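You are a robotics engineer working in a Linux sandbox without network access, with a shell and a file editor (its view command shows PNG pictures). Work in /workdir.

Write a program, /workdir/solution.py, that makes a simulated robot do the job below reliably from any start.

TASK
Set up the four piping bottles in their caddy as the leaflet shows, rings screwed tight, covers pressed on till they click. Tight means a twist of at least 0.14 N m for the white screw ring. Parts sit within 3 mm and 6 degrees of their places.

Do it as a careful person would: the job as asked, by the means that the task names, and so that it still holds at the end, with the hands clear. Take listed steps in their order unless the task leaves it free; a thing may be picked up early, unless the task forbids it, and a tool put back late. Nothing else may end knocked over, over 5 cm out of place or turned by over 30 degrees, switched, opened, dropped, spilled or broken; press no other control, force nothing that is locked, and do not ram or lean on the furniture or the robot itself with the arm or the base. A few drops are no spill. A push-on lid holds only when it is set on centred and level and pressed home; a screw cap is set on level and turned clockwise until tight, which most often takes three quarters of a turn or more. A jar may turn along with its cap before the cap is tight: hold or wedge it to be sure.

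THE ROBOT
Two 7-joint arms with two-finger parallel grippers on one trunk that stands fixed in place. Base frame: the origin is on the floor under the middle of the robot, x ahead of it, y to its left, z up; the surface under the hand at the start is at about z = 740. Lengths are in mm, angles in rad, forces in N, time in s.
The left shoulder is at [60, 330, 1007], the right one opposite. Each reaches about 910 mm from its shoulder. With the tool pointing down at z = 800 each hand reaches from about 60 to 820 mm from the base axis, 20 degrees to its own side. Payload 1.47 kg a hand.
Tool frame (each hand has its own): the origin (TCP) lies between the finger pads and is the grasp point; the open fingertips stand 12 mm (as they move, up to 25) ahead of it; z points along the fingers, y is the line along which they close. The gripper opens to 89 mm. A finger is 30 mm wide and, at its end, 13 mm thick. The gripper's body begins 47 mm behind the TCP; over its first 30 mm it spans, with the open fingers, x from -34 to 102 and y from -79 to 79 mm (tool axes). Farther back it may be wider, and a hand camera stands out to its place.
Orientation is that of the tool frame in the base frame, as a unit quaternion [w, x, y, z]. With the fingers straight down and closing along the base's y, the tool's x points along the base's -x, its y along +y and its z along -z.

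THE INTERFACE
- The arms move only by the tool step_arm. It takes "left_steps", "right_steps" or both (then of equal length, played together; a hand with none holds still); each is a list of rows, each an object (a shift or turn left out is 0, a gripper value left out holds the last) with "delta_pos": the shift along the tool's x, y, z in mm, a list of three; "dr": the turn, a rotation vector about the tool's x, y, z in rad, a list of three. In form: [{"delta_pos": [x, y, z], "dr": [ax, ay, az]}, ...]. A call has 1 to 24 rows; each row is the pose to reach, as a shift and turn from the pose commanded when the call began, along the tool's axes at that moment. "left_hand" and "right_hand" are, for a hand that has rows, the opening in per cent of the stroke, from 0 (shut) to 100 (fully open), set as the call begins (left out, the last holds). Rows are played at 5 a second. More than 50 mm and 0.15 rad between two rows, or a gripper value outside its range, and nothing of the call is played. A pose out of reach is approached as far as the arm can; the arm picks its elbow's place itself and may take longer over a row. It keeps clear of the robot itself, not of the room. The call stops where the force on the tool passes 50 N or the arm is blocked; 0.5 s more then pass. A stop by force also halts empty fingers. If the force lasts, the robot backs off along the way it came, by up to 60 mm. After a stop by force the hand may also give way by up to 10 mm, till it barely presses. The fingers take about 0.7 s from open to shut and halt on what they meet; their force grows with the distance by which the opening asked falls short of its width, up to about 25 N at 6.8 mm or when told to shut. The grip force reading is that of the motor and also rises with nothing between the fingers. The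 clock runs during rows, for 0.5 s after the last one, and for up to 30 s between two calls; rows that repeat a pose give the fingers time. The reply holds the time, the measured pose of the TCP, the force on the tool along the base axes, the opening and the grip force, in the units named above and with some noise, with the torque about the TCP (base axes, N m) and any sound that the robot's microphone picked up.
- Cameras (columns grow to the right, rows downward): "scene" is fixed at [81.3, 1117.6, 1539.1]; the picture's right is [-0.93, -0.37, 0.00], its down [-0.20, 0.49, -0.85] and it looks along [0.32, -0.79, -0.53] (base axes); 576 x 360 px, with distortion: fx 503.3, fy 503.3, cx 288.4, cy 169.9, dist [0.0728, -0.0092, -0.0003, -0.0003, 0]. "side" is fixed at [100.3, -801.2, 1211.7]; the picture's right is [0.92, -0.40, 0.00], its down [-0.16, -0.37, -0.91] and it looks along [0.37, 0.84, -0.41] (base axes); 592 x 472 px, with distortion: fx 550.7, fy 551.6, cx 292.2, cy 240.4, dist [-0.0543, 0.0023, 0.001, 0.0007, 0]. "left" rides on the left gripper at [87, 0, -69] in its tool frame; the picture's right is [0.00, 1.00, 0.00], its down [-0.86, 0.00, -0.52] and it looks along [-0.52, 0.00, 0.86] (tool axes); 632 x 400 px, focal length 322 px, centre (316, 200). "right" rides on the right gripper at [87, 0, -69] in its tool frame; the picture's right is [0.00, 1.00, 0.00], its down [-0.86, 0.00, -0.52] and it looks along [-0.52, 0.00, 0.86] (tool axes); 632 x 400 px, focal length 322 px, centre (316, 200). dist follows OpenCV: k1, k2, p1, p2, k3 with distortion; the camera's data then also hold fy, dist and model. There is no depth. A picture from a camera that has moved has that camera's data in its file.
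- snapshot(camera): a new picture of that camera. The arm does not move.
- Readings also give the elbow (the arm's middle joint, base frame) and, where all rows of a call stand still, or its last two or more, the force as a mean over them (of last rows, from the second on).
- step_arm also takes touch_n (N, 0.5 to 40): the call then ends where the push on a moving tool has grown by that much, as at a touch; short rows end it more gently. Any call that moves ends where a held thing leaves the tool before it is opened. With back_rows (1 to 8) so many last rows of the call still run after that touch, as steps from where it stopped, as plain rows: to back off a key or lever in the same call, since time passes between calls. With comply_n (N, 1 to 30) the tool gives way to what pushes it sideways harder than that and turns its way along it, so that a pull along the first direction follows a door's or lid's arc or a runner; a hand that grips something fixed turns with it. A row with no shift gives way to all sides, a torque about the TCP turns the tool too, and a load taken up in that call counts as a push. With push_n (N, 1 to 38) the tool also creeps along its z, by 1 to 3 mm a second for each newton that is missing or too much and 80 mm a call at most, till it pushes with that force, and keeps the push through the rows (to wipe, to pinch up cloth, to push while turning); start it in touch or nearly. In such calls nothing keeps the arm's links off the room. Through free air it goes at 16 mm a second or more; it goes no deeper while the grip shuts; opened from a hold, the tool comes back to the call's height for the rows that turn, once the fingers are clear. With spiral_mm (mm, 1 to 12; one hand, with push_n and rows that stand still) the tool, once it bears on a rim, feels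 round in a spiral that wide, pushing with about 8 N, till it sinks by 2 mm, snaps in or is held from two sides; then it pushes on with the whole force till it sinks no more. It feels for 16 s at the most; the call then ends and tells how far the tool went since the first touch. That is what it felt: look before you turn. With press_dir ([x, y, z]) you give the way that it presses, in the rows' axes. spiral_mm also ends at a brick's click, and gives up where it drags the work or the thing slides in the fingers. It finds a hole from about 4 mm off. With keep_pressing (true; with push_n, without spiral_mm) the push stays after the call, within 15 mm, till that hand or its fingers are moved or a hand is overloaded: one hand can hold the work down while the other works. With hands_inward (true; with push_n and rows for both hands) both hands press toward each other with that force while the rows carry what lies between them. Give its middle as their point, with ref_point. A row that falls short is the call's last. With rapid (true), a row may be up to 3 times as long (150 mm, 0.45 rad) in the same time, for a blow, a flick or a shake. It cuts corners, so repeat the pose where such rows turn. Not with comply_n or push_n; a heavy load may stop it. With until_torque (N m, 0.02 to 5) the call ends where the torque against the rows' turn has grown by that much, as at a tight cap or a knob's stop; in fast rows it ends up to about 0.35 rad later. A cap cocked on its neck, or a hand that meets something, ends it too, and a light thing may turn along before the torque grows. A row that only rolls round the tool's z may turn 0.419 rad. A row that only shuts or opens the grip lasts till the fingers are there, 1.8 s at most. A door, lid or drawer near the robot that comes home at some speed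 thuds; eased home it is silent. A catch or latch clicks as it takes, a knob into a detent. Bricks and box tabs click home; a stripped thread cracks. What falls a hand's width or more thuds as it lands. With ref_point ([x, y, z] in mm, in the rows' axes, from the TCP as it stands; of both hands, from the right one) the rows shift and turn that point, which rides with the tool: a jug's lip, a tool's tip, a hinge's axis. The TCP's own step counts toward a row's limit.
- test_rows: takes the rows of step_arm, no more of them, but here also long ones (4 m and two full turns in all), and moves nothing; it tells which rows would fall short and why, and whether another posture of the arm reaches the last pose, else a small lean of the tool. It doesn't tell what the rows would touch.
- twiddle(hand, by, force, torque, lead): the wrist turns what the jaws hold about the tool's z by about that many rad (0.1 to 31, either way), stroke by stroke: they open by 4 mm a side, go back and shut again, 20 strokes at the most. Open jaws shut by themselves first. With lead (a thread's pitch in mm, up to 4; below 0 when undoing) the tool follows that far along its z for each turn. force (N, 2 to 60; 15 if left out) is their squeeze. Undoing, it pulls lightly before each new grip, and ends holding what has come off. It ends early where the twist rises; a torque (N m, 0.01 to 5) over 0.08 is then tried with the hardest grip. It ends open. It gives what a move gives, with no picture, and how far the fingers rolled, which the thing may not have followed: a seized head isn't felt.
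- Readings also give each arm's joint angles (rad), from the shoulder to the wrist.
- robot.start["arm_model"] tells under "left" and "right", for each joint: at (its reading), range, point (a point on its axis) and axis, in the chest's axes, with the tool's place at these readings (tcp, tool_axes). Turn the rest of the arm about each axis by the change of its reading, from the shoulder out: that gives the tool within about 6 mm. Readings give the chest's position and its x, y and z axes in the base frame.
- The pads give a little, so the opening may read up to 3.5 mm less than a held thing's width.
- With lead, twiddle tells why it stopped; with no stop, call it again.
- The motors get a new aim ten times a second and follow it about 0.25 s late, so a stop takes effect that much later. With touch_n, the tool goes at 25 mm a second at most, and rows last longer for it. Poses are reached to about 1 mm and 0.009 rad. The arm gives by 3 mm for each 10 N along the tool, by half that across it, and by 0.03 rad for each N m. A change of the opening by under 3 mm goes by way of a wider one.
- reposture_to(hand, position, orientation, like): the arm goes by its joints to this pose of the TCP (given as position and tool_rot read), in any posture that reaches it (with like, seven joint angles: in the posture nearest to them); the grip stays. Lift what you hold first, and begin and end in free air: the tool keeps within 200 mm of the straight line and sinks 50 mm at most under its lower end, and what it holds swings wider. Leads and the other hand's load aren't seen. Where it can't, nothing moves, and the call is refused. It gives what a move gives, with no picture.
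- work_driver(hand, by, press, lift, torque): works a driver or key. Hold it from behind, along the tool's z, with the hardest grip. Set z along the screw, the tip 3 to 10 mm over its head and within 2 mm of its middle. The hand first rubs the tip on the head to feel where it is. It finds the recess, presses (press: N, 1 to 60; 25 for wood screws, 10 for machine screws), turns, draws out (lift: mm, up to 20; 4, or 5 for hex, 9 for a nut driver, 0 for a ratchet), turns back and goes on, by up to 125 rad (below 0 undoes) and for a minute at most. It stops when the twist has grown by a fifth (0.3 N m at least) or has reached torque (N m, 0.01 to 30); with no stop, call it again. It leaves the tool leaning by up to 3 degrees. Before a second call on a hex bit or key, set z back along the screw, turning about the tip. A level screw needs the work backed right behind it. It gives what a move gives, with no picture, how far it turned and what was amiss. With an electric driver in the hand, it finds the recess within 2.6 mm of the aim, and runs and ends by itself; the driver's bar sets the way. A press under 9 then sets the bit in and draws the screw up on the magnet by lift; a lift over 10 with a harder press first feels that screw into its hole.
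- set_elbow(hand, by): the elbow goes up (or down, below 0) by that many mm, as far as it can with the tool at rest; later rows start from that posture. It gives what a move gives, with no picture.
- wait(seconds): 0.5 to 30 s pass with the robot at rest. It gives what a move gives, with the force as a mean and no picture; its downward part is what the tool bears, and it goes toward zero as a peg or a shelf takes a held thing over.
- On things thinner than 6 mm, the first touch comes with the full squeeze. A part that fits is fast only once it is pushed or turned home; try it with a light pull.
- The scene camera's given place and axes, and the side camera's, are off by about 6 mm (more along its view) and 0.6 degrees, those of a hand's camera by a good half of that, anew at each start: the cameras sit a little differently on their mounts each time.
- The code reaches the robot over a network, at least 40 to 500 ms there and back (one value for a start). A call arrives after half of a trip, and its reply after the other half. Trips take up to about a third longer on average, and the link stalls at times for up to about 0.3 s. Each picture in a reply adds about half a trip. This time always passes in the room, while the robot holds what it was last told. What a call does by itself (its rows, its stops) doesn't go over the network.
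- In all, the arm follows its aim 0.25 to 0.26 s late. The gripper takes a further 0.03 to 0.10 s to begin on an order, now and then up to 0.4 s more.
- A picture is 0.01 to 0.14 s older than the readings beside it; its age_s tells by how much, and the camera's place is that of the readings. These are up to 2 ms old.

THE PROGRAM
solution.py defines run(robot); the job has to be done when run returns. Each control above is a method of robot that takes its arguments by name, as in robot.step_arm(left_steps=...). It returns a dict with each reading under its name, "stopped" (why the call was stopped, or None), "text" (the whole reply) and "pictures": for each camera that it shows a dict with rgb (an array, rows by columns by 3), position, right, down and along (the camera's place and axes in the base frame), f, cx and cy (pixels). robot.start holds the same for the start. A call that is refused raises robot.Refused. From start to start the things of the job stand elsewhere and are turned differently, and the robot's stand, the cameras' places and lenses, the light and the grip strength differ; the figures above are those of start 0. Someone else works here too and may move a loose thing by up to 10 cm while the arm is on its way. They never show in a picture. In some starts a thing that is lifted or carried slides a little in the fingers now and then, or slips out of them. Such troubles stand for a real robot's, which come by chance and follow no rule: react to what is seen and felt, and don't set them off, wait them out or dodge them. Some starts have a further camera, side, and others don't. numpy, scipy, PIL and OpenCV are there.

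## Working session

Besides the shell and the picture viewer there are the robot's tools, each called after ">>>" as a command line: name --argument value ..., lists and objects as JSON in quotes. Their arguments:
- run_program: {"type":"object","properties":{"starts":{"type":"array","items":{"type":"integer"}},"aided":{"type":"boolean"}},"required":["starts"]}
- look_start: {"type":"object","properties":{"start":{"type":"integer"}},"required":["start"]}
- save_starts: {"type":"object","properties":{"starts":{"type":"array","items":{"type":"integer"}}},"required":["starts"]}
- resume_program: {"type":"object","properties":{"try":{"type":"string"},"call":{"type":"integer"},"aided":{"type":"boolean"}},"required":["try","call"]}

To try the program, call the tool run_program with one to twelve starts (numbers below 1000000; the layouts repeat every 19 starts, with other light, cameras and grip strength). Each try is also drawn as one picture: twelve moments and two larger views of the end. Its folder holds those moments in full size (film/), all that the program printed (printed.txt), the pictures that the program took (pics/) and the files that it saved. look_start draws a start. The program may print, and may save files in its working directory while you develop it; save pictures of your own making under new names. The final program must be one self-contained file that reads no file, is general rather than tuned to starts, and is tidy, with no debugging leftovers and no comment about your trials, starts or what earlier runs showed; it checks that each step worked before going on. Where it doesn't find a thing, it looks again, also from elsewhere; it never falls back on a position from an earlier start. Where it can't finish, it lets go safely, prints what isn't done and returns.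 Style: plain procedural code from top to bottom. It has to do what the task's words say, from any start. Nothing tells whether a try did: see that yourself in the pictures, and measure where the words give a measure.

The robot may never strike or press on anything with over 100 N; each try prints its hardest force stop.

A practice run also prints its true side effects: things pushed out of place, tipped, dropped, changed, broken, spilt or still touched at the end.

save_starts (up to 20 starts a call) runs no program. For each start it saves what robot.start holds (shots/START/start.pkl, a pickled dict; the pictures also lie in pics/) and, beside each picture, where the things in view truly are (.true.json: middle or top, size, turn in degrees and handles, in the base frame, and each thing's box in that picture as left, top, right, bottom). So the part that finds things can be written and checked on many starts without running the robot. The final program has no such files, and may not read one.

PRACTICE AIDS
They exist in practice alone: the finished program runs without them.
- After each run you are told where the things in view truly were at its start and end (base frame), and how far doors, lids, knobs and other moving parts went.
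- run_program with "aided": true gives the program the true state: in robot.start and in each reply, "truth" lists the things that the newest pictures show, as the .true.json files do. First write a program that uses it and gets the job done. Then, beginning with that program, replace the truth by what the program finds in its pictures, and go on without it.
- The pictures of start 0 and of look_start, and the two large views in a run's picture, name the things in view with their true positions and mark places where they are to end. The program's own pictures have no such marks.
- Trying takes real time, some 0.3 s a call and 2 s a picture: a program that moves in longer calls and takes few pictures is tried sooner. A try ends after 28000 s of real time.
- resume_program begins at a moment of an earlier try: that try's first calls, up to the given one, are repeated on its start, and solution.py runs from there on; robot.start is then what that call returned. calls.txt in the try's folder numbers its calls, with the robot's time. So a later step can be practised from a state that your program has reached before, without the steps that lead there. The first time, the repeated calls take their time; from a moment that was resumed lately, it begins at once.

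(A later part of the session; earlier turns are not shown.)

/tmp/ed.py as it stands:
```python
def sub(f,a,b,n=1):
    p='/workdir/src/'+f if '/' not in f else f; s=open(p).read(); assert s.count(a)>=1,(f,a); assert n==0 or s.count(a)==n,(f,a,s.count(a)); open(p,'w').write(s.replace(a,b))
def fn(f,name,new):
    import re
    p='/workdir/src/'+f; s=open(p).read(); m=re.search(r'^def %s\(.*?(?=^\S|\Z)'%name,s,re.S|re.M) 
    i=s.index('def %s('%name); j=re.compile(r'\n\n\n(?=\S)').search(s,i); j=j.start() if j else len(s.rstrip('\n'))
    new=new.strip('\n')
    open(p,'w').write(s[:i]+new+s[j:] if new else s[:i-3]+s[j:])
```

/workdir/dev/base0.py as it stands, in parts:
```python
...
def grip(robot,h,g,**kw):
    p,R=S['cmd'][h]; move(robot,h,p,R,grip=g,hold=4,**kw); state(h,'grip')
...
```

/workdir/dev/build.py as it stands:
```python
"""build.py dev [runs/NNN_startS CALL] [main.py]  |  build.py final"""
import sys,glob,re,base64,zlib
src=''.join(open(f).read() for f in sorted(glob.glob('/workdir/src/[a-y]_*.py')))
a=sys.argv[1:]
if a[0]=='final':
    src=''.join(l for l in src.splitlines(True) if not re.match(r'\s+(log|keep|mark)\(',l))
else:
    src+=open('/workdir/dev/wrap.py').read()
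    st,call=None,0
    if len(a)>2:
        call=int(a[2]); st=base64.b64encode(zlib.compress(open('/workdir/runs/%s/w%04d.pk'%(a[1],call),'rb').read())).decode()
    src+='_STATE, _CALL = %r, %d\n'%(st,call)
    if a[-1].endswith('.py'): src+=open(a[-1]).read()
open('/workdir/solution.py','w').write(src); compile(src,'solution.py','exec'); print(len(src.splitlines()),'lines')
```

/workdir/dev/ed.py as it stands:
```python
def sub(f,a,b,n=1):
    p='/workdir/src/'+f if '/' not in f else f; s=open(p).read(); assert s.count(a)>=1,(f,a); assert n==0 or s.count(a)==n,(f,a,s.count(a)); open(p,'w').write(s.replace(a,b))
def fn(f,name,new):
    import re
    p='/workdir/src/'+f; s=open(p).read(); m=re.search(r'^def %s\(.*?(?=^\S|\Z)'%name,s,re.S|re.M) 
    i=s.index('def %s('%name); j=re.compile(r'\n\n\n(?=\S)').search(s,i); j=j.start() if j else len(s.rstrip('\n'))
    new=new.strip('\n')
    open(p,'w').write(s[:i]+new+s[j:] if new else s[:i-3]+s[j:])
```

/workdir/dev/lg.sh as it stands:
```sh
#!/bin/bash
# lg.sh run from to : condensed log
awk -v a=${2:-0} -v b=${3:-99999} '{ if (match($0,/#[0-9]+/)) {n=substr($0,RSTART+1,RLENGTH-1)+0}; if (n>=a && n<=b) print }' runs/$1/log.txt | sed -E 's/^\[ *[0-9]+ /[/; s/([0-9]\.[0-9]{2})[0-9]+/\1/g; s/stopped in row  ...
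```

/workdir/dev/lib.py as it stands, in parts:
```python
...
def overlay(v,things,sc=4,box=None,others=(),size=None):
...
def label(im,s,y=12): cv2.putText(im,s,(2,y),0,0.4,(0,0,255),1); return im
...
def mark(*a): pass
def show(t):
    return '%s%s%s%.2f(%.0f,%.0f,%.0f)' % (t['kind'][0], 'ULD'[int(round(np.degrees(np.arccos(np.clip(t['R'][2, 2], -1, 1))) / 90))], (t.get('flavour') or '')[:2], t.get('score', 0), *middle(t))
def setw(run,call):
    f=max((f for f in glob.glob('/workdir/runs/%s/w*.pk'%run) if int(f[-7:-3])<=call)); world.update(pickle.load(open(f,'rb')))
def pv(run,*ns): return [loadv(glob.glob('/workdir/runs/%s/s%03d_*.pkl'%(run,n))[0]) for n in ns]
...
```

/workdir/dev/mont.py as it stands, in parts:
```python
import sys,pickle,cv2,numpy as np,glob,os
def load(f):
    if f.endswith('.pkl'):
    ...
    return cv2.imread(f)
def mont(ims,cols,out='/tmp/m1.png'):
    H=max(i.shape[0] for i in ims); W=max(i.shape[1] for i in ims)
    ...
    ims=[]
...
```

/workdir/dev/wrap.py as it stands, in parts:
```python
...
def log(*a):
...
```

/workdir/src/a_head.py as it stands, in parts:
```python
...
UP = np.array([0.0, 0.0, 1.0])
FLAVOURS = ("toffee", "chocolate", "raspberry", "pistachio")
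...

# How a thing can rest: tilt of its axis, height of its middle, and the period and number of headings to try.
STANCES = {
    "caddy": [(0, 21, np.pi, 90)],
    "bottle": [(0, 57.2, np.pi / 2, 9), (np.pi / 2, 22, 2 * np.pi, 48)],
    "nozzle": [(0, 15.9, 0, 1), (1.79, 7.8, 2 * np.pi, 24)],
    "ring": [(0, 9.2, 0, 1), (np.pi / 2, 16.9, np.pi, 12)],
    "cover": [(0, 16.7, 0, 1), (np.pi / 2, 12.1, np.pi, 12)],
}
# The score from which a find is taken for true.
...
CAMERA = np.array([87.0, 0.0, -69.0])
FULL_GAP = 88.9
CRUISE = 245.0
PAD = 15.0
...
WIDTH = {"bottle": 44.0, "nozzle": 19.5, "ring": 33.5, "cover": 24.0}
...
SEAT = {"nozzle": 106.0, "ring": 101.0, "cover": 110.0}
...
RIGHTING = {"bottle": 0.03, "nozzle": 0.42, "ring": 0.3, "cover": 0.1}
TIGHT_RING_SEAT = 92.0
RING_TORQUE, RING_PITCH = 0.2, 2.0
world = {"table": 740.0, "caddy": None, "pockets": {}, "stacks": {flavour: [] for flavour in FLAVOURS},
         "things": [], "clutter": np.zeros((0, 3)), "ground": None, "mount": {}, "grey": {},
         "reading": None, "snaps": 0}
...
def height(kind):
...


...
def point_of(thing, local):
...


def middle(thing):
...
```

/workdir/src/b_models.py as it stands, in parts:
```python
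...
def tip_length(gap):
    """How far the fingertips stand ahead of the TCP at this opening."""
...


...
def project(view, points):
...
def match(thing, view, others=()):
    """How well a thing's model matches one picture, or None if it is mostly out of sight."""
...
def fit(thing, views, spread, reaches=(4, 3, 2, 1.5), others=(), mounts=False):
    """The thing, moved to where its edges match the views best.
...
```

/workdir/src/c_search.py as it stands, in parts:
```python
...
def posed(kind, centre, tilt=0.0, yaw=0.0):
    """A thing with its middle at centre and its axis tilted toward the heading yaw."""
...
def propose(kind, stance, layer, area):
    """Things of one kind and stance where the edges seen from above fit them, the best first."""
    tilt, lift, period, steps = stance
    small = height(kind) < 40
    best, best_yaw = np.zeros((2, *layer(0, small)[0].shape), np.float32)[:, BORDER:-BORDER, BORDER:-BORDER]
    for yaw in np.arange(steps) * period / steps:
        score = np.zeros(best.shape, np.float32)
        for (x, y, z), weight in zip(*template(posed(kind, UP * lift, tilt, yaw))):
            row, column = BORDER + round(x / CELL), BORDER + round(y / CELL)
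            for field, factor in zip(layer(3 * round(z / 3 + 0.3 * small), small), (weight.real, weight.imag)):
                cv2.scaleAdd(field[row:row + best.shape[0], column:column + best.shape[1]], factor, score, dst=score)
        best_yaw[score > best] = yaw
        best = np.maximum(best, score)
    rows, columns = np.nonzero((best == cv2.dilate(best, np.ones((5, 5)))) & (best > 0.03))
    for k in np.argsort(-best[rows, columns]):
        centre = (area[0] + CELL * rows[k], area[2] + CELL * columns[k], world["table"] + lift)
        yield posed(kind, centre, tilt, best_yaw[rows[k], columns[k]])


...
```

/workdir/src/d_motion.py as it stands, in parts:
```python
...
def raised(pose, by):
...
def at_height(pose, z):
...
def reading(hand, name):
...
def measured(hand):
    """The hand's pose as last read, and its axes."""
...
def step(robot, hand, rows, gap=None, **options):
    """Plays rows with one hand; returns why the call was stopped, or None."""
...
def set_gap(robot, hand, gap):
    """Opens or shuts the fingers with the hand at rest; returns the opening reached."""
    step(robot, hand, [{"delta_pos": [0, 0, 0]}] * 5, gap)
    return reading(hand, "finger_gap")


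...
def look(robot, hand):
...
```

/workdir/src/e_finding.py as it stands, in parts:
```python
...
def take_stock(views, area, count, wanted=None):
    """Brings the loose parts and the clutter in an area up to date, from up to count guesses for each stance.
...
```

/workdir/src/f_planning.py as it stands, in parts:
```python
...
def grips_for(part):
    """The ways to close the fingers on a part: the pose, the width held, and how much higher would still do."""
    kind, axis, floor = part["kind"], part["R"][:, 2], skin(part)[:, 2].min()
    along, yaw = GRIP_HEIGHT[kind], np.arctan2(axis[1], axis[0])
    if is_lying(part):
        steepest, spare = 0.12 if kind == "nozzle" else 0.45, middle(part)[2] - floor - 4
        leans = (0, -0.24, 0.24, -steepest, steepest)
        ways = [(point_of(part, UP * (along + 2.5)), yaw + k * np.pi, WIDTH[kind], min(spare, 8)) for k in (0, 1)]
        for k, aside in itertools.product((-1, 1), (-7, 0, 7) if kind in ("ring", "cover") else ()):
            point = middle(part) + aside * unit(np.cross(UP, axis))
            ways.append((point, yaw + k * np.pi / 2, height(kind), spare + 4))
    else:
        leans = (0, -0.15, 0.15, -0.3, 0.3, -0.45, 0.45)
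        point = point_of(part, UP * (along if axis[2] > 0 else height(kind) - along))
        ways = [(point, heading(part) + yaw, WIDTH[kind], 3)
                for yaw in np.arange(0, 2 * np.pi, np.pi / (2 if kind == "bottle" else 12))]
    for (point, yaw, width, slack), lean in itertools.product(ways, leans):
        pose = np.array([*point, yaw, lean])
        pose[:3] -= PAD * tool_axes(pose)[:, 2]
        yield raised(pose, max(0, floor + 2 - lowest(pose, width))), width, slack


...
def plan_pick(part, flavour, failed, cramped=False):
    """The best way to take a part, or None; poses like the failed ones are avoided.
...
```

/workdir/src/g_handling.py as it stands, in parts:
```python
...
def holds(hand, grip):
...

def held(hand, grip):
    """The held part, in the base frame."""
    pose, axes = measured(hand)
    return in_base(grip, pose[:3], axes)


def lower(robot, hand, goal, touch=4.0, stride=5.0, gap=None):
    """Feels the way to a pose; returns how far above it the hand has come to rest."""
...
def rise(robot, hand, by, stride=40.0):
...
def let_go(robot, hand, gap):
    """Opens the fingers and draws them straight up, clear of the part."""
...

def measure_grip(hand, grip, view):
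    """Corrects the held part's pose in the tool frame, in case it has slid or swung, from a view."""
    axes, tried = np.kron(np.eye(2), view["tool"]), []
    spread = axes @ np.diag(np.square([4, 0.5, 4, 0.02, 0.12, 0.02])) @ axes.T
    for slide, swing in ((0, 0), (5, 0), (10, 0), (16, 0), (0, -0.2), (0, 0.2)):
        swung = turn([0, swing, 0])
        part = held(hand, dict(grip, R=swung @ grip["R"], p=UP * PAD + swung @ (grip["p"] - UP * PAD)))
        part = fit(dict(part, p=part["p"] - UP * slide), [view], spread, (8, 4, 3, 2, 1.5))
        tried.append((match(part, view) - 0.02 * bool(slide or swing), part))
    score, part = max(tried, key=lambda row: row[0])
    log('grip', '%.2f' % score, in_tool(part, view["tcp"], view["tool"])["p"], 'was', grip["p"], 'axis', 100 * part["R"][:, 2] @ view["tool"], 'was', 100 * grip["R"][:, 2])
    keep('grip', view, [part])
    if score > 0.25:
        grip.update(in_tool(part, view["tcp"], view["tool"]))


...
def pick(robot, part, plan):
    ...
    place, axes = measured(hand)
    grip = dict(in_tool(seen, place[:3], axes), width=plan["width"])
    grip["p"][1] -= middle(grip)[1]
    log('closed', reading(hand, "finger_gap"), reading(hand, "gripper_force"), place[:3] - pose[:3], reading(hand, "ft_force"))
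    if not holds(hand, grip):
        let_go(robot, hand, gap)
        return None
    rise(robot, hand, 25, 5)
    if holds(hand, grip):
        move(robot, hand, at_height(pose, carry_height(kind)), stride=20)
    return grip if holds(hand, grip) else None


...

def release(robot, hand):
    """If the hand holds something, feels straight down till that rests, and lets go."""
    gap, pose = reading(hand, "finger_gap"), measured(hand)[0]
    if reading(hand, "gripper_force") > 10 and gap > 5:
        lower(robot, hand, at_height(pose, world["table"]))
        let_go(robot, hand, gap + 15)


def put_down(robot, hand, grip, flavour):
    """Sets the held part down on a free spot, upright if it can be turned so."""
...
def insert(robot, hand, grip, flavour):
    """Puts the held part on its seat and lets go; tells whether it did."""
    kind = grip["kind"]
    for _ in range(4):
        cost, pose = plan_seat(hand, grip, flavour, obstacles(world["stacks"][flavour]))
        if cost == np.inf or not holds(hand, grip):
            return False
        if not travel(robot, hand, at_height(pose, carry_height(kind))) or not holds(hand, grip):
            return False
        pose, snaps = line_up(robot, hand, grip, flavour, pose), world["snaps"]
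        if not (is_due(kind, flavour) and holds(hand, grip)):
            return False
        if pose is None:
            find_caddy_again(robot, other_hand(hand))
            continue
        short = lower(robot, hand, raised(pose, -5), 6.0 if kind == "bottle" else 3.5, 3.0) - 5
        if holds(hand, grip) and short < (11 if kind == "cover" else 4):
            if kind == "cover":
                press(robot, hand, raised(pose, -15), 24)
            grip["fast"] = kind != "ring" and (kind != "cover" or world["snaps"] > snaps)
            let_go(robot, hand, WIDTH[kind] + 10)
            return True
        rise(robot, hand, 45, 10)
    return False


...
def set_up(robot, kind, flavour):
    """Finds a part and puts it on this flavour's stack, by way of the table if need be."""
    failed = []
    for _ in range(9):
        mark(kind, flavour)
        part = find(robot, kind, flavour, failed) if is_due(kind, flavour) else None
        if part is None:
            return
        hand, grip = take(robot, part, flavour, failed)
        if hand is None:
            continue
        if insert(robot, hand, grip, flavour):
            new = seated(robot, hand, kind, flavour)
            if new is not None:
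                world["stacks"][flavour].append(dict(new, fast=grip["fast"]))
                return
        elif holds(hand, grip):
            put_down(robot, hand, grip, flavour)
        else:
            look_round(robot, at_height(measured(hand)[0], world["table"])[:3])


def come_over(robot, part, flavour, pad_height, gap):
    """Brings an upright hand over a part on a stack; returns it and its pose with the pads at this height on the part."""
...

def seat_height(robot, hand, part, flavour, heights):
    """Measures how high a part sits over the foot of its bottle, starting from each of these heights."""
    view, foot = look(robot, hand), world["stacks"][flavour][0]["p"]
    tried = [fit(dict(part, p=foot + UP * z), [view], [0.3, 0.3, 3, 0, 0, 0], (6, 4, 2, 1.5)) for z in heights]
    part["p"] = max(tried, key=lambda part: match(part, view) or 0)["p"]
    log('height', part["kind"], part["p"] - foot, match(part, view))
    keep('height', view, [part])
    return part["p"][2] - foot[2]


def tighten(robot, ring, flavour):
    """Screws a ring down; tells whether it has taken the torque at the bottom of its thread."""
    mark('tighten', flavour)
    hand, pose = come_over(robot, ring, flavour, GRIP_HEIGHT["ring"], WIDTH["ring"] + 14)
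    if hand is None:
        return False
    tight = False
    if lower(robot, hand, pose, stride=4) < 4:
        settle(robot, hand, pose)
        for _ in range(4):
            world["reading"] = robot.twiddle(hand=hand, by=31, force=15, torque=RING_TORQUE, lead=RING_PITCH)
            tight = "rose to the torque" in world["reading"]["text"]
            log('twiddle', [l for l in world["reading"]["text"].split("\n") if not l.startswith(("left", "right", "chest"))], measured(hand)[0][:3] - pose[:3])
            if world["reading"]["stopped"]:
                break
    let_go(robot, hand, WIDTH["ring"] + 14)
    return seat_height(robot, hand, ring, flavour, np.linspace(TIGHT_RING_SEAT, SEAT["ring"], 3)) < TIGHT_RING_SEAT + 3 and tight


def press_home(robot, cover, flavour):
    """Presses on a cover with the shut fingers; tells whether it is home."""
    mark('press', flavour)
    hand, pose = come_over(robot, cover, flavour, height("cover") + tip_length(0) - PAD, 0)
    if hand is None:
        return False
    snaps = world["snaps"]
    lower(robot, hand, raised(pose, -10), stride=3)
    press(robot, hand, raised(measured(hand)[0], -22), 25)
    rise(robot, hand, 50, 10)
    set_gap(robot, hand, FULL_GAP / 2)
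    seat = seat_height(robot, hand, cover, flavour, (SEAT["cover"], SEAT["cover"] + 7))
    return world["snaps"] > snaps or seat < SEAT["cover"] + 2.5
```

View /tmp/m1.png

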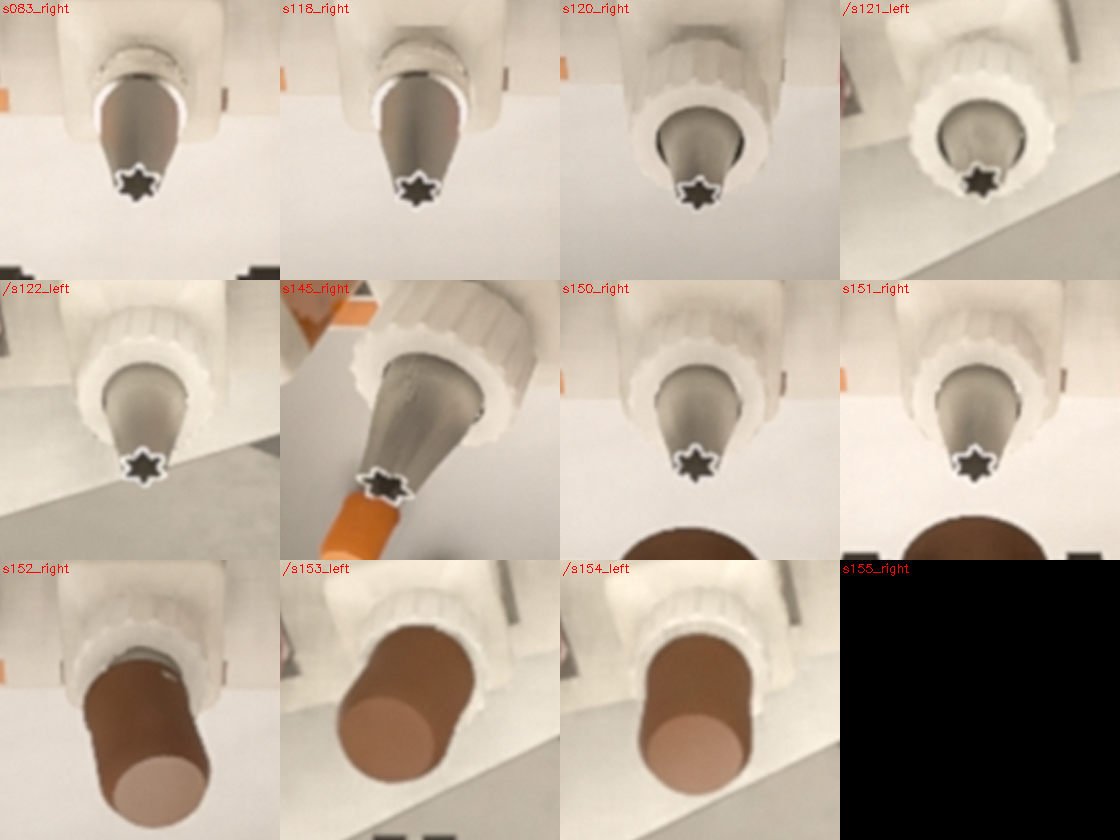

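```bash
cd /workdir; cat > /tmp/a.py <<'E'
import glob,re,numpy as np
rows=[]
for f in sorted(glob.glob('runs/0[12]*/log.txt')):
    L=open(f).read().split('\n'); prev=0; mode=''
    try: M={int(l.split()[0][1:]):l for l in open(f.replace('log','moves')) if l[0]=='#'}
    except Exception: continue
    for i,l in enumerate(L):
        if '=====' in l: mode=l.split('=====')[1].split()[0]
        m=re.search(r'#(\d+) p\d+\] press left ([-\d.]+) \[(.*)\] (\d+)',l)
        if m:
            n=int(m[1]); s=int(m[4]); t=re.search(r'left ([-\d.]+) (None|stop)',L[i-1])
            if n not in M or n-1 not in M: continue
            P=lambda k:np.array(re.search(r'\[([^\]]*)\] F',M[k])[1].split(),float); G=lambda k:float(re.search(r'gap ([\d.]+)',M[k])[1])
            rows.append((f[5:-8],mode,float(t[1]) if t else -99,float(m[2]),s>prev,P(n)-P(n-1),G(n)-G(n-1),m[3])); prev=s
c=[r for r in rows if r[1]=='cover']; print(len(c),'covers; snapped',sum(r[4] for r in c))
print('touch',np.percentile([r[2]-5 for r in c],[0,5,25,50,75,95,100]))
print('lateral',np.percentile([np.hypot(*r[5][:2]) for r in c if r[4]],[0,5,25,50,75,95,100]),'gap',np.percentile([r[6] for r in c if r[4]],[0,5,50,95,100]))
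print('force of snapped, not stopped',sorted(float(r[7].split(',')[2]) for r in c if r[4] and float(r[7].split(',')[2])>5)[:12])
for r in rows:
    if not r[4] or r[1]!='cover': print(r[0],r[1],r[2],r[3],r[4],r[5].round(1),round(r[6],1),r[7])
E
python3 /tmp/a.py; cat runs/025_start96/printed.txt | head -5 | cut -c1-200; sed -n '/^#65[89]/p' runs/025_start96/calls.txt | cut -c1-300; grep -E '^ *65[89]' runs/025_start96/calls.txt | cut -c1-300
```

```text
66 covers; snapped 63
touch [0.3   0.925 1.5   6.8   7.175 7.575 7.7  ]
lateral [0.2236068  0.67373835 1.21860403 1.7        2.37629386 4.13746952
 5.40092585] gap [-1.1  -0.69  0.    0.    0.  ]
force of snapped, not stopped [11.3, 14.6, 15.4, 15.8, 16.4, 16.8, 16.8, 16.9, 17.2, 17.4, 17.9, 18.2]
025_start104 cover 12.3 21.6 False [ 0.7  0.5 -0.7] 0.0 -0.3, -0.4, 0.2
025_start104 press 10.1 22.1 True [ 1.5 -1.   0.1] 0.0 -1.0, 0.3, 2.0
025_start96 cover 11.2 16.8 False [ 0.7 -3.2 -4.4] 2.3 -1.7, -4.6, 0.6
025_start96 press 11.0 18.5 False [ 2.2 -1.6 -3.5] 0.0 -1.1, -0.4, 1.8
025_start98 cover 11.8 20.9 False [ 0.1  0.5 -0.9] -0.5 -1.7, -0.8, 20.4
025_start98 press 10.4 22.0 True [1.3 0.  0. ] 0.0 0.5, 0.3, 2.9
All four bottles are set up.
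658 1790.5 s step_arm
659 1794.9 s step_arm
```

```bash
cd /workdir; cat > /tmp/a.py <<'E'
exec(open('/workdir/dev/lib.py').read())
ims=[]; run='025_start97'; setw(run,335)
b=[t for t in world['things'] if t['kind']=='bottle'][0]; print(b['R'])
for v in pv(run,53,54,55,123,127,131):
    c=middle(b); p=project(v,c); h=int(85*322/np.linalg.norm(v['eye']-c)); box=(int(p[0])-h,int(p[1])-h,2*h,2*h)
    ims.append(label(overlay(v,[b] if '123' in v['file'] or '55' in v['file'] else [],box=box,size=330),v['file'][-14:-4]))
mont(ims,3)
E
python3 /tmp/a.py; awk '{n=substr($1,2)+0} (n>=157 && n<=158)' runs/025_start97/moves.txt | cut -c1-200; W=150 dev/lg.sh 025_start97 356 460 | grep -E 'plan|hover|closed'
```

```text
[[ 0.25  0.57  0.78]
 [ 0.3   0.72 -0.62]
 [-0.92  0.39  0.01]]
#157 p52 [  338] step_arm left [630.5  10.1 826. ] F [-0.7, -0.6, 0.8] gap 44.1 {'left_hand': 0.0} []
#158 p52 [  340] step_arm left [631.1  10.4 854.4] F [-1.2, -0.1, 5.5] gap 24.3 {} []
[#356 p127] closed 56.3 27.3 [ 0.3 -0.2 0. ] [-1.1, 0.6, -0.5]
[#366 p130] plan (right, array([707.6, -50.1, 783. , -37.9, -25.8]), 68.0, 44.0, False, room 5.7)
[#372 p131] hover bLra0.53(701,-45,770) shift [ 1. 0.2 -0.8] match 0.52
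[#379 p131] closed 56.4 28.2 [0.3 0. 0.4] [0.0, 0.1, -0.3]
[#440 p158] plan (left, array([708.3, -49.3, 782.5, 142.8, 25.8]), 68.0, 44.0, False, room 6.3)
[#447 p159] hover bLra0.56(702,-45,769) shift [ 0.7 -0.8 -0.6] match 0.59
[#451 p159] closed 56.4 27.6 [ 0.1 0.1 -0. ] [0.6, 0.4, 0.2]
```

View /tmp/m1.png

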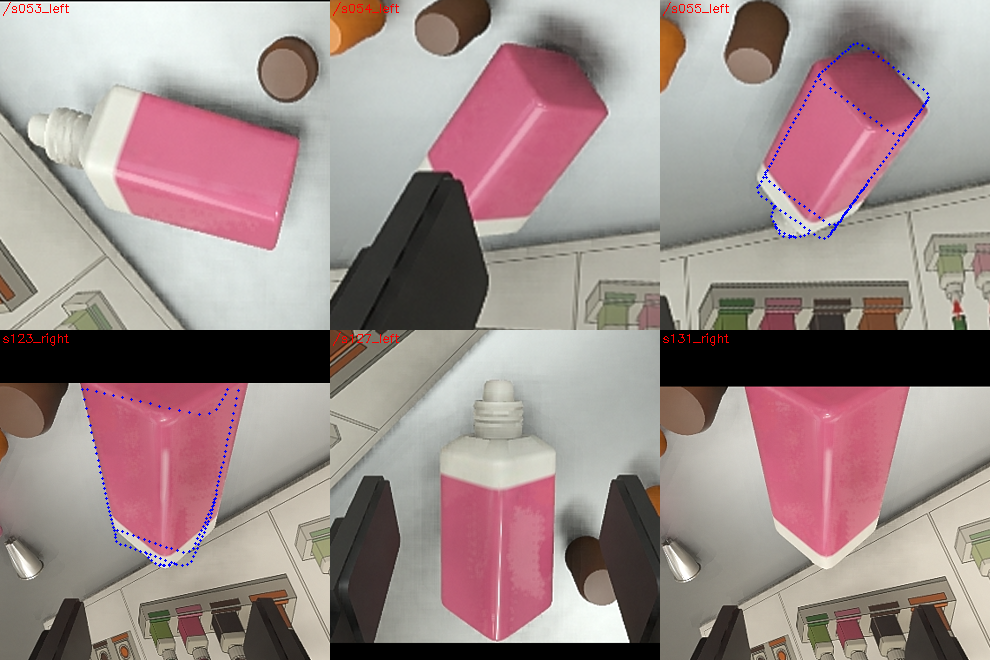

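```bash
cd /workdir; cat > /tmp/e.py <<'E'
exec(open('/workdir/dev/ed.py').read())
sub('a_head.py','''# How a thing can rest: tilt of its axis, height of its middle, and the period and number of headings to try.
STANCES = {
    "caddy": [(0, 21, np.pi, 90)],
    "bottle": [(0, 57.2, np.pi / 2, 9), (np.pi / 2, 22, 2 * np.pi, 48)],
    "nozzle": [(0, 15.9, 0, 1), (1.79, 7.8, 2 * np.pi, 24)],
    "ring": [(0, 9.2, 0, 1), (np.pi / 2, 16.9, np.pi, 12)],
    "cover": [(0, 16.7, 0, 1), (np.pi / 2, 12.1, np.pi, 12)],
}''','''# How a thing can rest: tilt of its axis, roll about it, height of its middle, and the period and number of headings.
STANCES = {
    "caddy": [(0, 0, 21, np.pi, 90)],
    "bottle": [(0, 0, 57.2, np.pi / 2, 9), (np.pi / 2, 0, 22, 2 * np.pi, 48), (np.pi / 2, np.pi / 4, 28.5, 2 * np.pi, 48)],
    "nozzle": [(0, 0, 15.9, 0, 1), (1.79, 0, 7.8, 2 * np.pi, 24)],
    "ring": [(0, 0, 9.2, 0, 1), (np.pi / 2, 0, 16.9, np.pi, 12)],
    "cover": [(0, 0, 16.7, 0, 1), (np.pi / 2, 0, 12.1, np.pi, 12)],
}''')
sub('a_head.py','TIGHT_RING_SEAT = 92.0','BOTTLE_DIAGONAL = 57.0\nTIGHT_RING_SEAT = 92.0')
fn('c_search.py','posed','''def posed(kind, centre, tilt=0.0, yaw=0.0, roll=0.0):
    """A thing with its middle at centre and its axis tilted toward the heading yaw."""
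    axes = Rotation.from_euler("ZYZ", [yaw, tilt, roll]).as_matrix()
    return {"kind": kind, "R": axes, "p": np.asarray(centre, float) - axes[:, 2] * height(kind) / 2}
''')
sub('c_search.py','tilt, lift, period, steps = stance','tilt, roll, lift, period, steps = stance')
sub('c_search.py','posed(kind, UP * lift, tilt, yaw)','posed(kind, UP * lift, tilt, yaw, roll)')
sub('c_search.py','best_yaw[rows[k], columns[k]])','best_yaw[rows[k], columns[k]], roll)')
sub('f_planning.py','''        ways = [(point_of(part, UP * (along + 2.5)), yaw + k * np.pi, WIDTH[kind], min(spare, 8)) for k in (0, 1)]''',
'''        width = BOTTLE_DIAGONAL if kind == "bottle" and np.abs(part["R"][2, :2]).min() > 0.4 else WIDTH[kind]
        ways = [(point_of(part, UP * (along + 2.5)), yaw + k * np.pi, width, min(spare, 8)) for k in (0, 1)]''')
sub('g_handling.py','''def held(hand, grip):''','''def is_loaded(hand):
    return reading(hand, "gripper_force") > 10 and reading(hand, "finger_gap") > 5


def held(hand, grip):''')
sub('g_handling.py','''    return grip if holds(hand, grip) else None''','''    if holds(hand, grip):
        return grip
    release(robot, hand)
    return None''')
fn('g_handling.py','release','')
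sub('g_handling.py','''def measure_grip(''','''def release(robot, hand):
    """If the hand holds something, feels straight down till that rests, and lets go."""
    if is_loaded(hand):
        lower(robot, hand, at_height(measured(hand)[0], world["table"]))
        let_go(robot, hand, reading(hand, "finger_gap") + 15)


def measure_grip(''')
sub('g_handling.py','''        elif holds(hand, grip):
            put_down(robot, hand, grip, flavour)''','''        elif is_loaded(hand):
            put_down(robot, hand, dict(grip, width=reading(hand, "finger_gap")), flavour)''')
E
python3 /tmp/e.py; cat > /tmp/a.py <<'E'
exec(open('/workdir/dev/lib.py').read())
run='025_start97'; setw(run,158); vs=pv(run,53,54,55)
t=time.time(); take_stock(vs,(500,760,-120,140),15); print([show(t) for t in world['things'] if t['kind']=='bottle'],time.time()-t)
b=[t for t in world['things'] if t['kind']=='bottle' and t['flavour']=='raspberry'][0]; print(b['R'], plan_pick(b,'raspberry',[]))
run='023_start85'; setw(run,165); vs=pv(run,54,55,56)
take_stock(vs,(320,580,140,400),15); print([show(t) for t in world['things'] if t['kind']=='bottle'])
E
python3 /tmp/a.py; grep -h -E "force" runs/025_start97/calls.txt | head -2; grep -E '===== cover' runs/025_start96/log.txt | cut -c1-60; python3 - <<'E'
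import re,glob
# gripper force readings with empty, open and shut fingers are in the snapshots' readings
import pickle
F=[]
for f in sorted(glob.glob('/workdir/runs/025_start9[5678]/s*.pkl'))[::3]:
    d=pickle.load(open(f,'rb')); r=d['read']; h=d['cam']; F.append((round(r[h+'_finger_gap']),r[h+'_gripper_force']))
import collections
D=collections.defaultdict(list)
for g,f in F: D[g].append(f)
print({g:(min(v),max(v)) for g,v in sorted(D.items())})
E
```

```text
['bUpi0.57(545,63,798)', 'bLra0.61(703,-47,767)'] 13.046885967254639
[[ 0.43  0.44  0.78]
 [ 0.53  0.57 -0.62]
 [-0.73  0.69  0.01]] {'cost': np.float64(158.5585590868504), 'hand': 'right', 'pose': array([708.85, -51.94, 780.72,  -0.67,  -0.45]), 'width': 57.0, 'gap': 81.0, 'slack': 8, 'cramped': False}
['bUpi0.64(527,20,799)', 'bUra0.67(565,289,798)', 'bLch0.51(449,274,761)']
[1588 #555 p131] ===== cover pistachio real 2307 cpu 189
[1665 #594 p138] ===== cover raspberry real 2389 cpu 196
[1730 #628 p145] ===== cover chocolate real 2476 cpu 201
[1824 #673 p154] ===== cover toffee real 2606 cpu 211
{0: (20.7, 20.7), 18: (28.1, 28.1), 19: (27.5, 28.2), 23: (28.2, 28.2), 24: (27.6, 28.0), 28: (0.0, 0.0), 30: (0.0, 0.1), 32: (27.5, 28.0), 33: (0.0, 28.1), 34: (0.0, 28.5), 43: (0.1, 0.1), 44: (0.0, 28.3), 47: (0.0, 0.2), 48: (0.0, 0.2), 54: (0.0, 0.1), 55: (0.1, 0.1), 68: (0.0, 0.1), 88: (0.0, 0.2), 89: (0.0, 0.2)}
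```

```bash
cd /workdir; cat > dev/main_cov.py <<'E'
_MODE, _OFF, _SEED = "A", 2.5, 0
_sp, _press, _SH = seat_pose, press, [np.zeros(5), 0]
def seat_pose(grip, flavour, yaw): return _sp(grip, flavour, yaw) + _SH[0]
def press(robot, hand, goal, force):
    a = measured(hand)[0]; g = reading(hand, "finger_gap"); s = world["snaps"]
    if g < 5 or _MODE == "A": _press(robot, hand, goal, force)
    elif _MODE == "B":
        let_go(robot, hand, 34); set_gap(robot, hand, 0); lower(robot, hand, a, stride=3); _press(robot, hand, raised(measured(hand)[0], -22), 25)
    elif _MODE == "C":
        step(robot, hand, [{"delta_pos": [0, 0, 0]}] * 12, push_n=20, comply_n=1)
    elif _MODE == "D":
        set_gap(robot, hand, 30); set_gap(robot, hand, 0); _press(robot, hand, goal, force)
    log('RESULT', _MODE, 'held' if g > 5 else 'top', 'snap', world["snaps"] - s, 'moved', (measured(hand)[0] - a) * [1, 1, 1, 57.3, 57.3], 'gap %.1f' % (reading(hand, "finger_gap") - g), reading(hand, "ft_force"), 'off', _SH[0][:2])
def _MAIN(robot):
    world["reading"] = robot.start
    for k, flavour in enumerate(FLAVOURS):
        a = _SEED + k * np.pi / 2; _SH[0] = _OFF * np.array([np.cos(a), np.sin(a), 0, 0, 0])
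        set_up(robot, "cover", flavour)
        st = world["stacks"][flavour]
        if len(st) > 3 and not st[3]["fast"]: log('RESULT home', press_home(robot, st[3], flavour))
    print(*[l.split('RESULT')[1].rstrip() for l in open('log.txt') if 'RESULT' in l], sep='\n')
E
python3 dev/build.py dev 025_start96 555 dev/main_cov.py
```

```text
1749 lines
```

>>> resume_program --try "025_start96" --call 555

```text
start 96: the program ran to its end; ended at 1902 s after 151 calls; force stops 0; side effects: none; picture: runs/026_start96/film.png
truly, at the start (base frame, mm): bottle caddy middle [450.0, 140.0, 761.0], turned 73.0 degrees; toffee bottle middle [454.0, -133.0, 798.0], turned -175.0 degrees; steel star nozzle middle [593.0, -203.0, 756.0], turned 86.0 degrees; chocolate bottle middle [664.0, 91.0, 798.0], turned -163.0 degrees; steel star nozzle middle [589.0, -158.0, 756.0], turned 152.0 degrees; raspberry bottle middle [589.0, -1.0, 798.0], turned 16.0 degrees; steel star nozzle middle [488.0, -295.0, 752.0], turned -57.0 degrees; pistachio bottle middle [667.0, 229.0, 798.0], turned -64.0 degrees; steel star nozzle middle [422.0, -373.0, 760.0], turned -170.0 degrees; white screw ring middle [431.0, -53.0, 749.0], turned -2.0 degrees; orange tip cover middle [564.0, -68.0, 757.0], turned -153.0 degrees; white screw ring middle [748.0, -354.0, 749.0], turned 149.0 degrees; brown tip cover middle [623.0, -74.0, 757.0], turned 162.0 degrees; white screw ring middle [469.0, -492.0, 749.0], turned 141.0 degrees; pink tip cover middle [789.0, -416.0, 757.0], turned 98.0 degrees; white screw ring middle [375.0, -138.0, 749.0], turned -103.0 degrees
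truly, at the end (base frame, mm): bottle caddy middle [450.0, 140.0, 761.0], turned 73.0 degrees; toffee bottle middle [418.0, 32.0, 806.0], turned -107.0 degrees; steel star nozzle middle [461.0, 176.0, 870.0], turned 111.0 degrees; chocolate bottle middle [440.0, 104.0, 806.0], turned -107.0 degrees; steel star nozzle middle [483.0, 247.0, 870.0], turned 138.0 degrees; raspberry bottle middle [461.0, 176.0, 806.0], turned 73.0 degrees; steel star nozzle middle [530.0, 63.0, 748.0], turned 14.0 degrees; pistachio bottle middle [483.0, 247.0, 806.0], turned -16.0 degrees; steel star nozzle middle [440.0, 104.0, 870.0], turned -110.0 degrees; white screw ring middle [483.0, 247.0, 849.0], turned 91.0 degrees; orange tip cover middle [418.0, 32.0, 875.0], turned -151.0 degrees; white screw ring middle [440.0, 104.0, 849.0], turned -41.0 degrees; brown tip cover middle [440.0, 104.0, 875.0], turned -176.0 degrees; white screw ring middle [418.0, 32.0, 849.0], turned -4.0 degrees; pink tip cover middle [461.0, 176.0, 875.0], turned 123.0 degrees; white screw ring middle [461.0, 176.0, 849.0], turned 79.0 degrees
 A held snap 0 moved [ 0.6  1.  -0.1  0.  -0.2] gap 0.0 [-4.3, -4.7, 22.1] off [2.5 0. ]
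 A top snap 0 moved [ 1.6 -0.9  0.2  0.1  0.5] gap 0.0 [-0.7, -0.3, 1.6] off [2.5 0. ]
 home True
 A held snap 0 moved [ 0.1  1.3  0.1 -0.5 -0.3] gap 0.0 [-0.3, -0.3, -0.4] off [0.  2.5]
 A top snap 0 moved [ 3.2 -1.4  0.2  0.1  0.7] gap 0.0 [-0.5, -0.2, 1.2] off [0.  2.5]
 home True
 A held snap 1 moved [ 0.6  0.1 -8.2  0.   0.4] gap -0.6 [-1.7, -2.5, 17.3] off [-2.5  0. ]
 A held snap 1 moved [ 0.3  1.2 -8.6  0.2 -0.2] gap 0.0 [-3.1, -1.2, 14.9] off [-0.  -2.5]
```

```bash
cd /workdir; W=150 dev/lg.sh 026_start96 | grep -E 'TOUCH|====|press left|seated|height|grip'; grep -o "heard[^']*" runs/026_start96/moves.txt runs/025_*/moves.txt | cut -d: -f2- | sort | uniq -c; grep heard runs/026_start96/moves.txt | cut -c1-180
```

```text
[#555 p0] ===== cover toffee real 1663 cpu 2
[#580 p6] grip 0.70 [ 0.4 -0.1 35.5] was [-0. 0.1 36.2] axis [ 0.4 -0.3 -100. ] was [ -0.3 -0.4 -100. ]
[#584 p6] lower right left 5.3 TOUCH [-0.6, -1.0, 0.1]
[#585 p6] press left 15.2 [-4.3, -4.7, 22.1] 0
[#588 p7] seated cover [0.1 0.2 3.9] 0.32
[#588 p7] ===== press toffee real 1741 cpu 11
[#595 p8] lower left left 6.5 TOUCH [-0.4, -1.0, -0.1]
[#596 p8] press left 22.2 [-0.7, -0.3, 1.6] 1
[#599 p9] height cover [ -0.2 -0.2 110. ] 0.83
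[#599 p9] ===== cover chocolate real 1765 cpu 12
[#624 p15] grip 0.62 [-0. -0.1 35.5] was [ 0.2 0. 35.9] axis [ 0.3 -0.3 -100. ] was [ -0.5 -0.3 -100. ]
[#627 p15] lower right left 11.7 TOUCH [0.4, -1.3, 0.8]
[#628 p15] press left 21.8 [-0.3, -0.3, -0.4] 1
[#631 p16] seated cover [-0. 0.1 -0.6] 0.72
[#631 p16] ===== press chocolate real 1846 cpu 19
[#637 p17] lower left left 10.9 TOUCH [-0.2, 0.0, 0.2]
[#638 p17] press left 22.2 [-0.5, -0.2, 1.2] 2
[#641 p18] height cover [ 0.4 0.5 109.4] 0.85
[#641 p18] ===== cover raspberry real 1876 cpu 20
[#668 p24] grip 0.56 [ 5.9 0.2 34.5] was [ 5.9 0. 35. ] axis [-29.1 -0.1 -95.7] was [-29.4 -0.2 -95.6]
[#671 p24] lower right left 11.7 TOUCH [-0.2, -0.9, 0.8]
[#672 p24] press left 13.5 [-1.7, -2.5, 17.3] 3
[#675 p25] seated cover [-0. 0.2 -0.3] 0.77
[#675 p25] ===== cover pistachio real 1975 cpu 25
[#699 p31] grip 0.68 [-3.1 0.3 35.9] was [-3.3 -0. 36.4] axis [ 15.2 1.2 -98.8] was [ 15.1 0.1 -98.9]
[#702 p31] lower right left 11.5 TOUCH [-0.4, 1.1, 1.1]
[#703 p31] press left 12.9 [-3.1, -1.2, 14.9] 4
[#706 p32] seated cover [ 0.3 -0.1 0.4] 0.74
[#706 p32] ===== end real 2067 cpu 31
     47 heard: snap
      3 heard: thud
#595 p8 [ 1673] step_arm left [419.   31.6 916.4] F [-0.4, -1.0, -0.1] gap 0.0 {'touch_n': 4.0} ['heard: snap', 'stopped in row 19 (left hand): the force on the tool changed by as 
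#637 p17 [ 1762] step_arm left [439.  104.  916.3] F [-0.2, 0.0, 0.2] gap 0.0 {'touch_n': 4.0} ['heard: snap', 'stopped in row 18 (left hand): the force on the tool changed by as m
#672 p24 [ 1834] step_arm right [456.  177.7 891. ] F [-1.7, -2.5, 17.3] gap 23.8 {'touch_n': 24} ['heard: snap']
#703 p31 [ 1897] step_arm right [482.  243.3 891.6] F [-3.1, -1.2, 14.9] gap 24.6 {'touch_n': 24} ['heard: snap']
```

```bash
cd /workdir; python3 - <<'E'
s=open('dev/main_cov.py').read()
s=s.replace('''    elif _MODE == "D":''','''    elif _MODE == "S":
        step(robot, hand, [{"delta_pos": [0, 0, 0]}] * 4, push_n=16, spiral_mm=3)
        log('RESULT', [l for l in world["reading"]["text"].split("\\n") if not l.startswith(("left", "right", "chest"))])
    elif _MODE == "D":''').replace('"A", 2.5, 0','"S", 2.5, 0').replace('enumerate(FLAVOURS)','enumerate(FLAVOURS[1:])').replace('k * np.pi / 2','(k + 1) * np.pi / 2')
s=s.replace("'off', _SH[0][:2])","'off', _SH[0][:2], 'short %.1f' % (a[2] - goal[2] - 15))")
open('dev/main_cov.py','w').write(s)
E
python3 dev/build.py dev 025_start96 555 dev/main_cov.py
```

```text
1752 lines
```

>>> resume_program --try "025_start96" --call 555

```text
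start 96: the program ran to its end; ended at 1830 s after 113 calls; force stops 0; side effects: none; picture: runs/027_start96/film.png
truly, at the start (base frame, mm): bottle caddy middle [450.0, 140.0, 761.0], turned 73.0 degrees; toffee bottle middle [454.0, -133.0, 798.0], turned -175.0 degrees; steel star nozzle middle [593.0, -203.0, 756.0], turned 86.0 degrees; chocolate bottle middle [664.0, 91.0, 798.0], turned -163.0 degrees; steel star nozzle middle [589.0, -158.0, 756.0], turned 152.0 degrees; raspberry bottle middle [589.0, -1.0, 798.0], turned 16.0 degrees; steel star nozzle middle [488.0, -295.0, 752.0], turned -57.0 degrees; pistachio bottle middle [667.0, 229.0, 798.0], turned -64.0 degrees; steel star nozzle middle [422.0, -373.0, 760.0], turned -170.0 degrees; white screw ring middle [431.0, -53.0, 749.0], turned -2.0 degrees; orange tip cover middle [564.0, -68.0, 757.0], turned -153.0 degrees; white screw ring middle [748.0, -354.0, 749.0], turned 149.0 degrees; brown tip cover middle [623.0, -74.0, 757.0], turned 162.0 degrees; white screw ring middle [469.0, -492.0, 749.0], turned 141.0 degrees; pink tip cover middle [789.0, -416.0, 757.0], turned 98.0 degrees; white screw ring middle [375.0, -138.0, 749.0], turned -103.0 degrees
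truly, at the end (base frame, mm): bottle caddy middle [450.0, 140.0, 761.0], turned 73.0 degrees; toffee bottle middle [418.0, 31.0, 806.0], turned -107.0 degrees; steel star nozzle middle [462.0, 175.0, 870.0], turned 108.0 degrees; chocolate bottle middle [440.0, 104.0, 806.0], turned -107.0 degrees; steel star nozzle middle [483.0, 247.0, 870.0], turned 136.0 degrees; raspberry bottle middle [461.0, 176.0, 806.0], turned 73.0 degrees; steel star nozzle middle [530.0, 63.0, 748.0], turned 14.0 degrees; pistachio bottle middle [483.0, 247.0, 806.0], turned -16.0 degrees; steel star nozzle middle [439.0, 103.0, 870.0], turned -110.0 degrees; white screw ring middle [483.0, 247.0, 849.0], turned 91.0 degrees; orange tip cover middle [564.0, -68.0, 757.0], turned -153.0 degrees; white screw ring middle [440.0, 104.0, 849.0], turned -40.0 degrees; brown tip cover middle [440.0, 104.0, 875.0], turned 157.0 degrees; white screw ring middle [418.0, 31.0, 849.0], turned -4.0 degrees; pink tip cover middle [461.0, 176.0, 875.0], turned 126.0 degrees; white screw ring middle [461.0, 176.0, 849.0], turned 79.0 degrees
 ['clock: 1658.9', 'the right tool went since the first touch: [1.0, 1.5, 0.4]']
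 S held snap 0 moved [1.2 1.8 0.5 0.6 0. ] gap 0.0 [-2.4, -2.9, 9.3] off [0.  2.5] short 6.4
 S top snap 0 moved [ 2.2 -0.8  0.2  0.1  0.5] gap 0.0 [0.4, 0.9, 2.3] off [0.  2.5] short 7.0
 home True
 ['clock: 1749.1', 'the right tool went since the first touch: [3.7, -0.6, -5.4]', 'heard: snap', 'stopped in row 4 (right hand): it sank and bears again, or is held from two sides; the commanded pose is now the measured one']
 S held snap 1 moved [ 5.1  0.  -5.3 -0.1  1.2] gap 0.0 [0.6, 0.0, 0.5] off [-2.5  0. ] short 6.5
 ['clock: 1825.2', 'the right tool went since the first touch: [0.3, 2.1, -6.0]', 'heard: snap', 'stopped in row 4 (right hand): it sank and bears again, or is held from two sides; the commanded pose is now the measured one']
 S held snap 1 moved [ 1.2  3.  -6.1  1.  -0.2] gap 0.0 [-0.4, 0.4, 1.2] off [-0.  -2.5] short 6.3
```

```bash
cd /workdir; cat > /tmp/e.py <<'E'
exec(open('/workdir/dev/ed.py').read())
fn('g_handling.py','press','''def ease_home(robot, hand):
    """Feels round with the held cover till it slips over the nozzle, and pushes it down."""
    step(robot, hand, [STILL] * 4, push_n=16, spiral_mm=4, press_dir=(-UP @ measured(hand)[1]).tolist())
    log('spiral', [l[:70] for l in world["reading"]["text"].split("\\n") if not l.startswith(("left", "right", "chest", "clock"))])
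''')
sub('g_handling.py','''            if kind == "cover":
                press(robot, hand, raised(pose, -15), 24)
            grip["fast"] = kind != "ring" and (kind != "cover" or world["snaps"] > snaps)
            let_go(robot, hand, WIDTH[kind] + 10)
''','''            if kind == "cover" and world["snaps"] == snaps:
                ease_home(robot, hand)
            let_go(robot, hand, WIDTH[kind] + 10)
            grip["fast"] = kind != "ring" and (kind != "cover" or world["snaps"] > snaps)
''')
fn('g_handling.py','press_home','''def press_home(robot, cover, flavour):
    """Presses on a cover with the shut fingers; tells whether it has snapped home."""
    mark('press', flavour)
    hand, pose = come_over(robot, cover, flavour, height("cover") + tip_length(0) - PAD, 0)
    if hand is None:
        return False
    snaps = world["snaps"]
    lower(robot, hand, raised(pose, -10), stride=2)
    if world["snaps"] == snaps:
        lower(robot, hand, raised(measured(hand)[0], -20), 22, 1.2)
    rise(robot, hand, 50, 10)
    log('pressed', world["snaps"] > snaps)
    return world["snaps"] > snaps
''')
fn('g_handling.py','seat_height','''def ring_height(robot, hand, ring, flavour):
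    """Measures how high a ring sits over the foot of its bottle."""
    view, foot = look(robot, hand), world["stacks"][flavour][0]["p"]
    tried = [fit(dict(ring, p=foot + UP * z), [view], [0.3, 0.3, 3, 0, 0, 0], (6, 4, 2, 1.5))
             for z in np.linspace(TIGHT_RING_SEAT, SEAT["ring"], 3)]
    ring["p"] = max(tried, key=lambda guess: match(guess, view) or 0)["p"]
    log('height', ring["p"] - foot, match(ring, view))
    return ring["p"][2] - foot[2]
''')
sub('g_handling.py','return seat_height(robot, hand, ring, flavour, np.linspace(TIGHT_RING_SEAT, SEAT["ring"], 3)) < TIGHT_RING_SEAT + 3 and tight','return ring_height(robot, hand, ring, flavour) < TIGHT_RING_SEAT + 3 and tight')
sub('d_motion.py','[{"delta_pos": [0, 0, 0]}] * 5','[STILL] * 5')
sub('a_head.py','FULL_GAP = 88.9','STILL = {"delta_pos": [0, 0, 0]}\nFULL_GAP = 88.9')
E
python3 /tmp/e.py; cat > dev/main_cov.py <<'E'
_OFF, _SEED = 2.0, 0.8
_sp, _SH = seat_pose, [np.zeros(5), 0]
def seat_pose(grip, flavour, yaw): return _sp(grip, flavour, yaw) + _SH[0]
def _MAIN(robot):
    world["reading"] = robot.start
    for k, flavour in enumerate(FLAVOURS[1:]):
        a = _SEED + k * np.pi / 2; _SH[0] = _OFF * np.array([np.cos(a), np.sin(a), 0, 0, 0])
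        set_up(robot, "cover", flavour)
        st = world["stacks"][flavour]
        if len(st) > 3 and not st[3]["fast"]: press_home(robot, st[3], flavour)
    print(*[l.split(']', 1)[1].rstrip()[:200] for l in open('log.txt') if 'spiral' in l or 'pressed' in l or 'seated' in l], sep='\n')
E
python3 dev/build.py dev 025_start96 555 dev/main_cov.py
```

```text
1740 lines
```

>>> resume_program --try "025_start96" --call 555

```text
start 96: the program ran to its end; ended at 1856 s after 116 calls; force stops 0; side effects: none; picture: runs/028_start96/film.png
truly, at the start (base frame, mm): bottle caddy middle [450.0, 140.0, 761.0], turned 73.0 degrees; toffee bottle middle [454.0, -133.0, 798.0], turned -175.0 degrees; steel star nozzle middle [593.0, -203.0, 756.0], turned 86.0 degrees; chocolate bottle middle [664.0, 91.0, 798.0], turned -163.0 degrees; steel star nozzle middle [589.0, -158.0, 756.0], turned 152.0 degrees; raspberry bottle middle [589.0, -1.0, 798.0], turned 16.0 degrees; steel star nozzle middle [488.0, -295.0, 752.0], turned -57.0 degrees; pistachio bottle middle [667.0, 229.0, 798.0], turned -64.0 degrees; steel star nozzle middle [422.0, -373.0, 760.0], turned -170.0 degrees; white screw ring middle [431.0, -53.0, 749.0], turned -2.0 degrees; orange tip cover middle [564.0, -68.0, 757.0], turned -153.0 degrees; white screw ring middle [748.0, -354.0, 749.0], turned 149.0 degrees; brown tip cover middle [623.0, -74.0, 757.0], turned 162.0 degrees; white screw ring middle [469.0, -492.0, 749.0], turned 141.0 degrees; pink tip cover middle [789.0, -416.0, 757.0], turned 98.0 degrees; white screw ring middle [375.0, -138.0, 749.0], turned -103.0 degrees
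truly, at the end (base frame, mm): bottle caddy middle [450.0, 140.0, 761.0], turned 73.0 degrees; toffee bottle middle [418.0, 31.0, 806.0], turned -107.0 degrees; steel star nozzle middle [461.0, 176.0, 870.0], turned 112.0 degrees; chocolate bottle middle [439.0, 104.0, 806.0], turned -107.0 degrees; steel star nozzle middle [482.0, 248.0, 870.0], turned 135.0 degrees; raspberry bottle middle [461.0, 176.0, 806.0], turned 74.0 degrees; steel star nozzle middle [530.0, 63.0, 748.0], turned 14.0 degrees; pistachio bottle middle [482.0, 248.0, 806.0], turned -17.0 degrees; steel star nozzle middle [439.0, 104.0, 870.0], turned -110.0 degrees; white screw ring middle [482.0, 248.0, 849.0], turned 91.0 degrees; orange tip cover middle [564.0, -68.0, 757.0], turned -153.0 degrees; white screw ring middle [439.0, 104.0, 849.0], turned -41.0 degrees; brown tip cover middle [439.0, 104.0, 875.0], turned 160.0 degrees; white screw ring middle [418.0, 31.0, 849.0], turned -4.0 degrees; pink tip cover middle [461.0, 176.0, 875.0], turned 117.0 degrees; white screw ring middle [461.0, 176.0, 849.0], turned 80.0 degrees
 spiral ['the right tool went since the first touch: [-2.0, -3.6, 0.0]']
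 seated cover [-0.1  0.1 -0.7] 0.7559777840956957
 pressed True
 spiral ['the right tool went since the first touch: [-0.3, -0.1, -0.2]']
 seated cover [-0.1 -0.1  0.4] 0.7741571242719096
 pressed True
 spiral ['the right tool went since the first touch: [-2.0, 1.9, -6.3]', 'heard: snap', 'stopped in row 4 (right hand): it sank and bears again, or is held fro']
 seated cover [-0.4  0.2 -1.5] 0.8180165829396141
```

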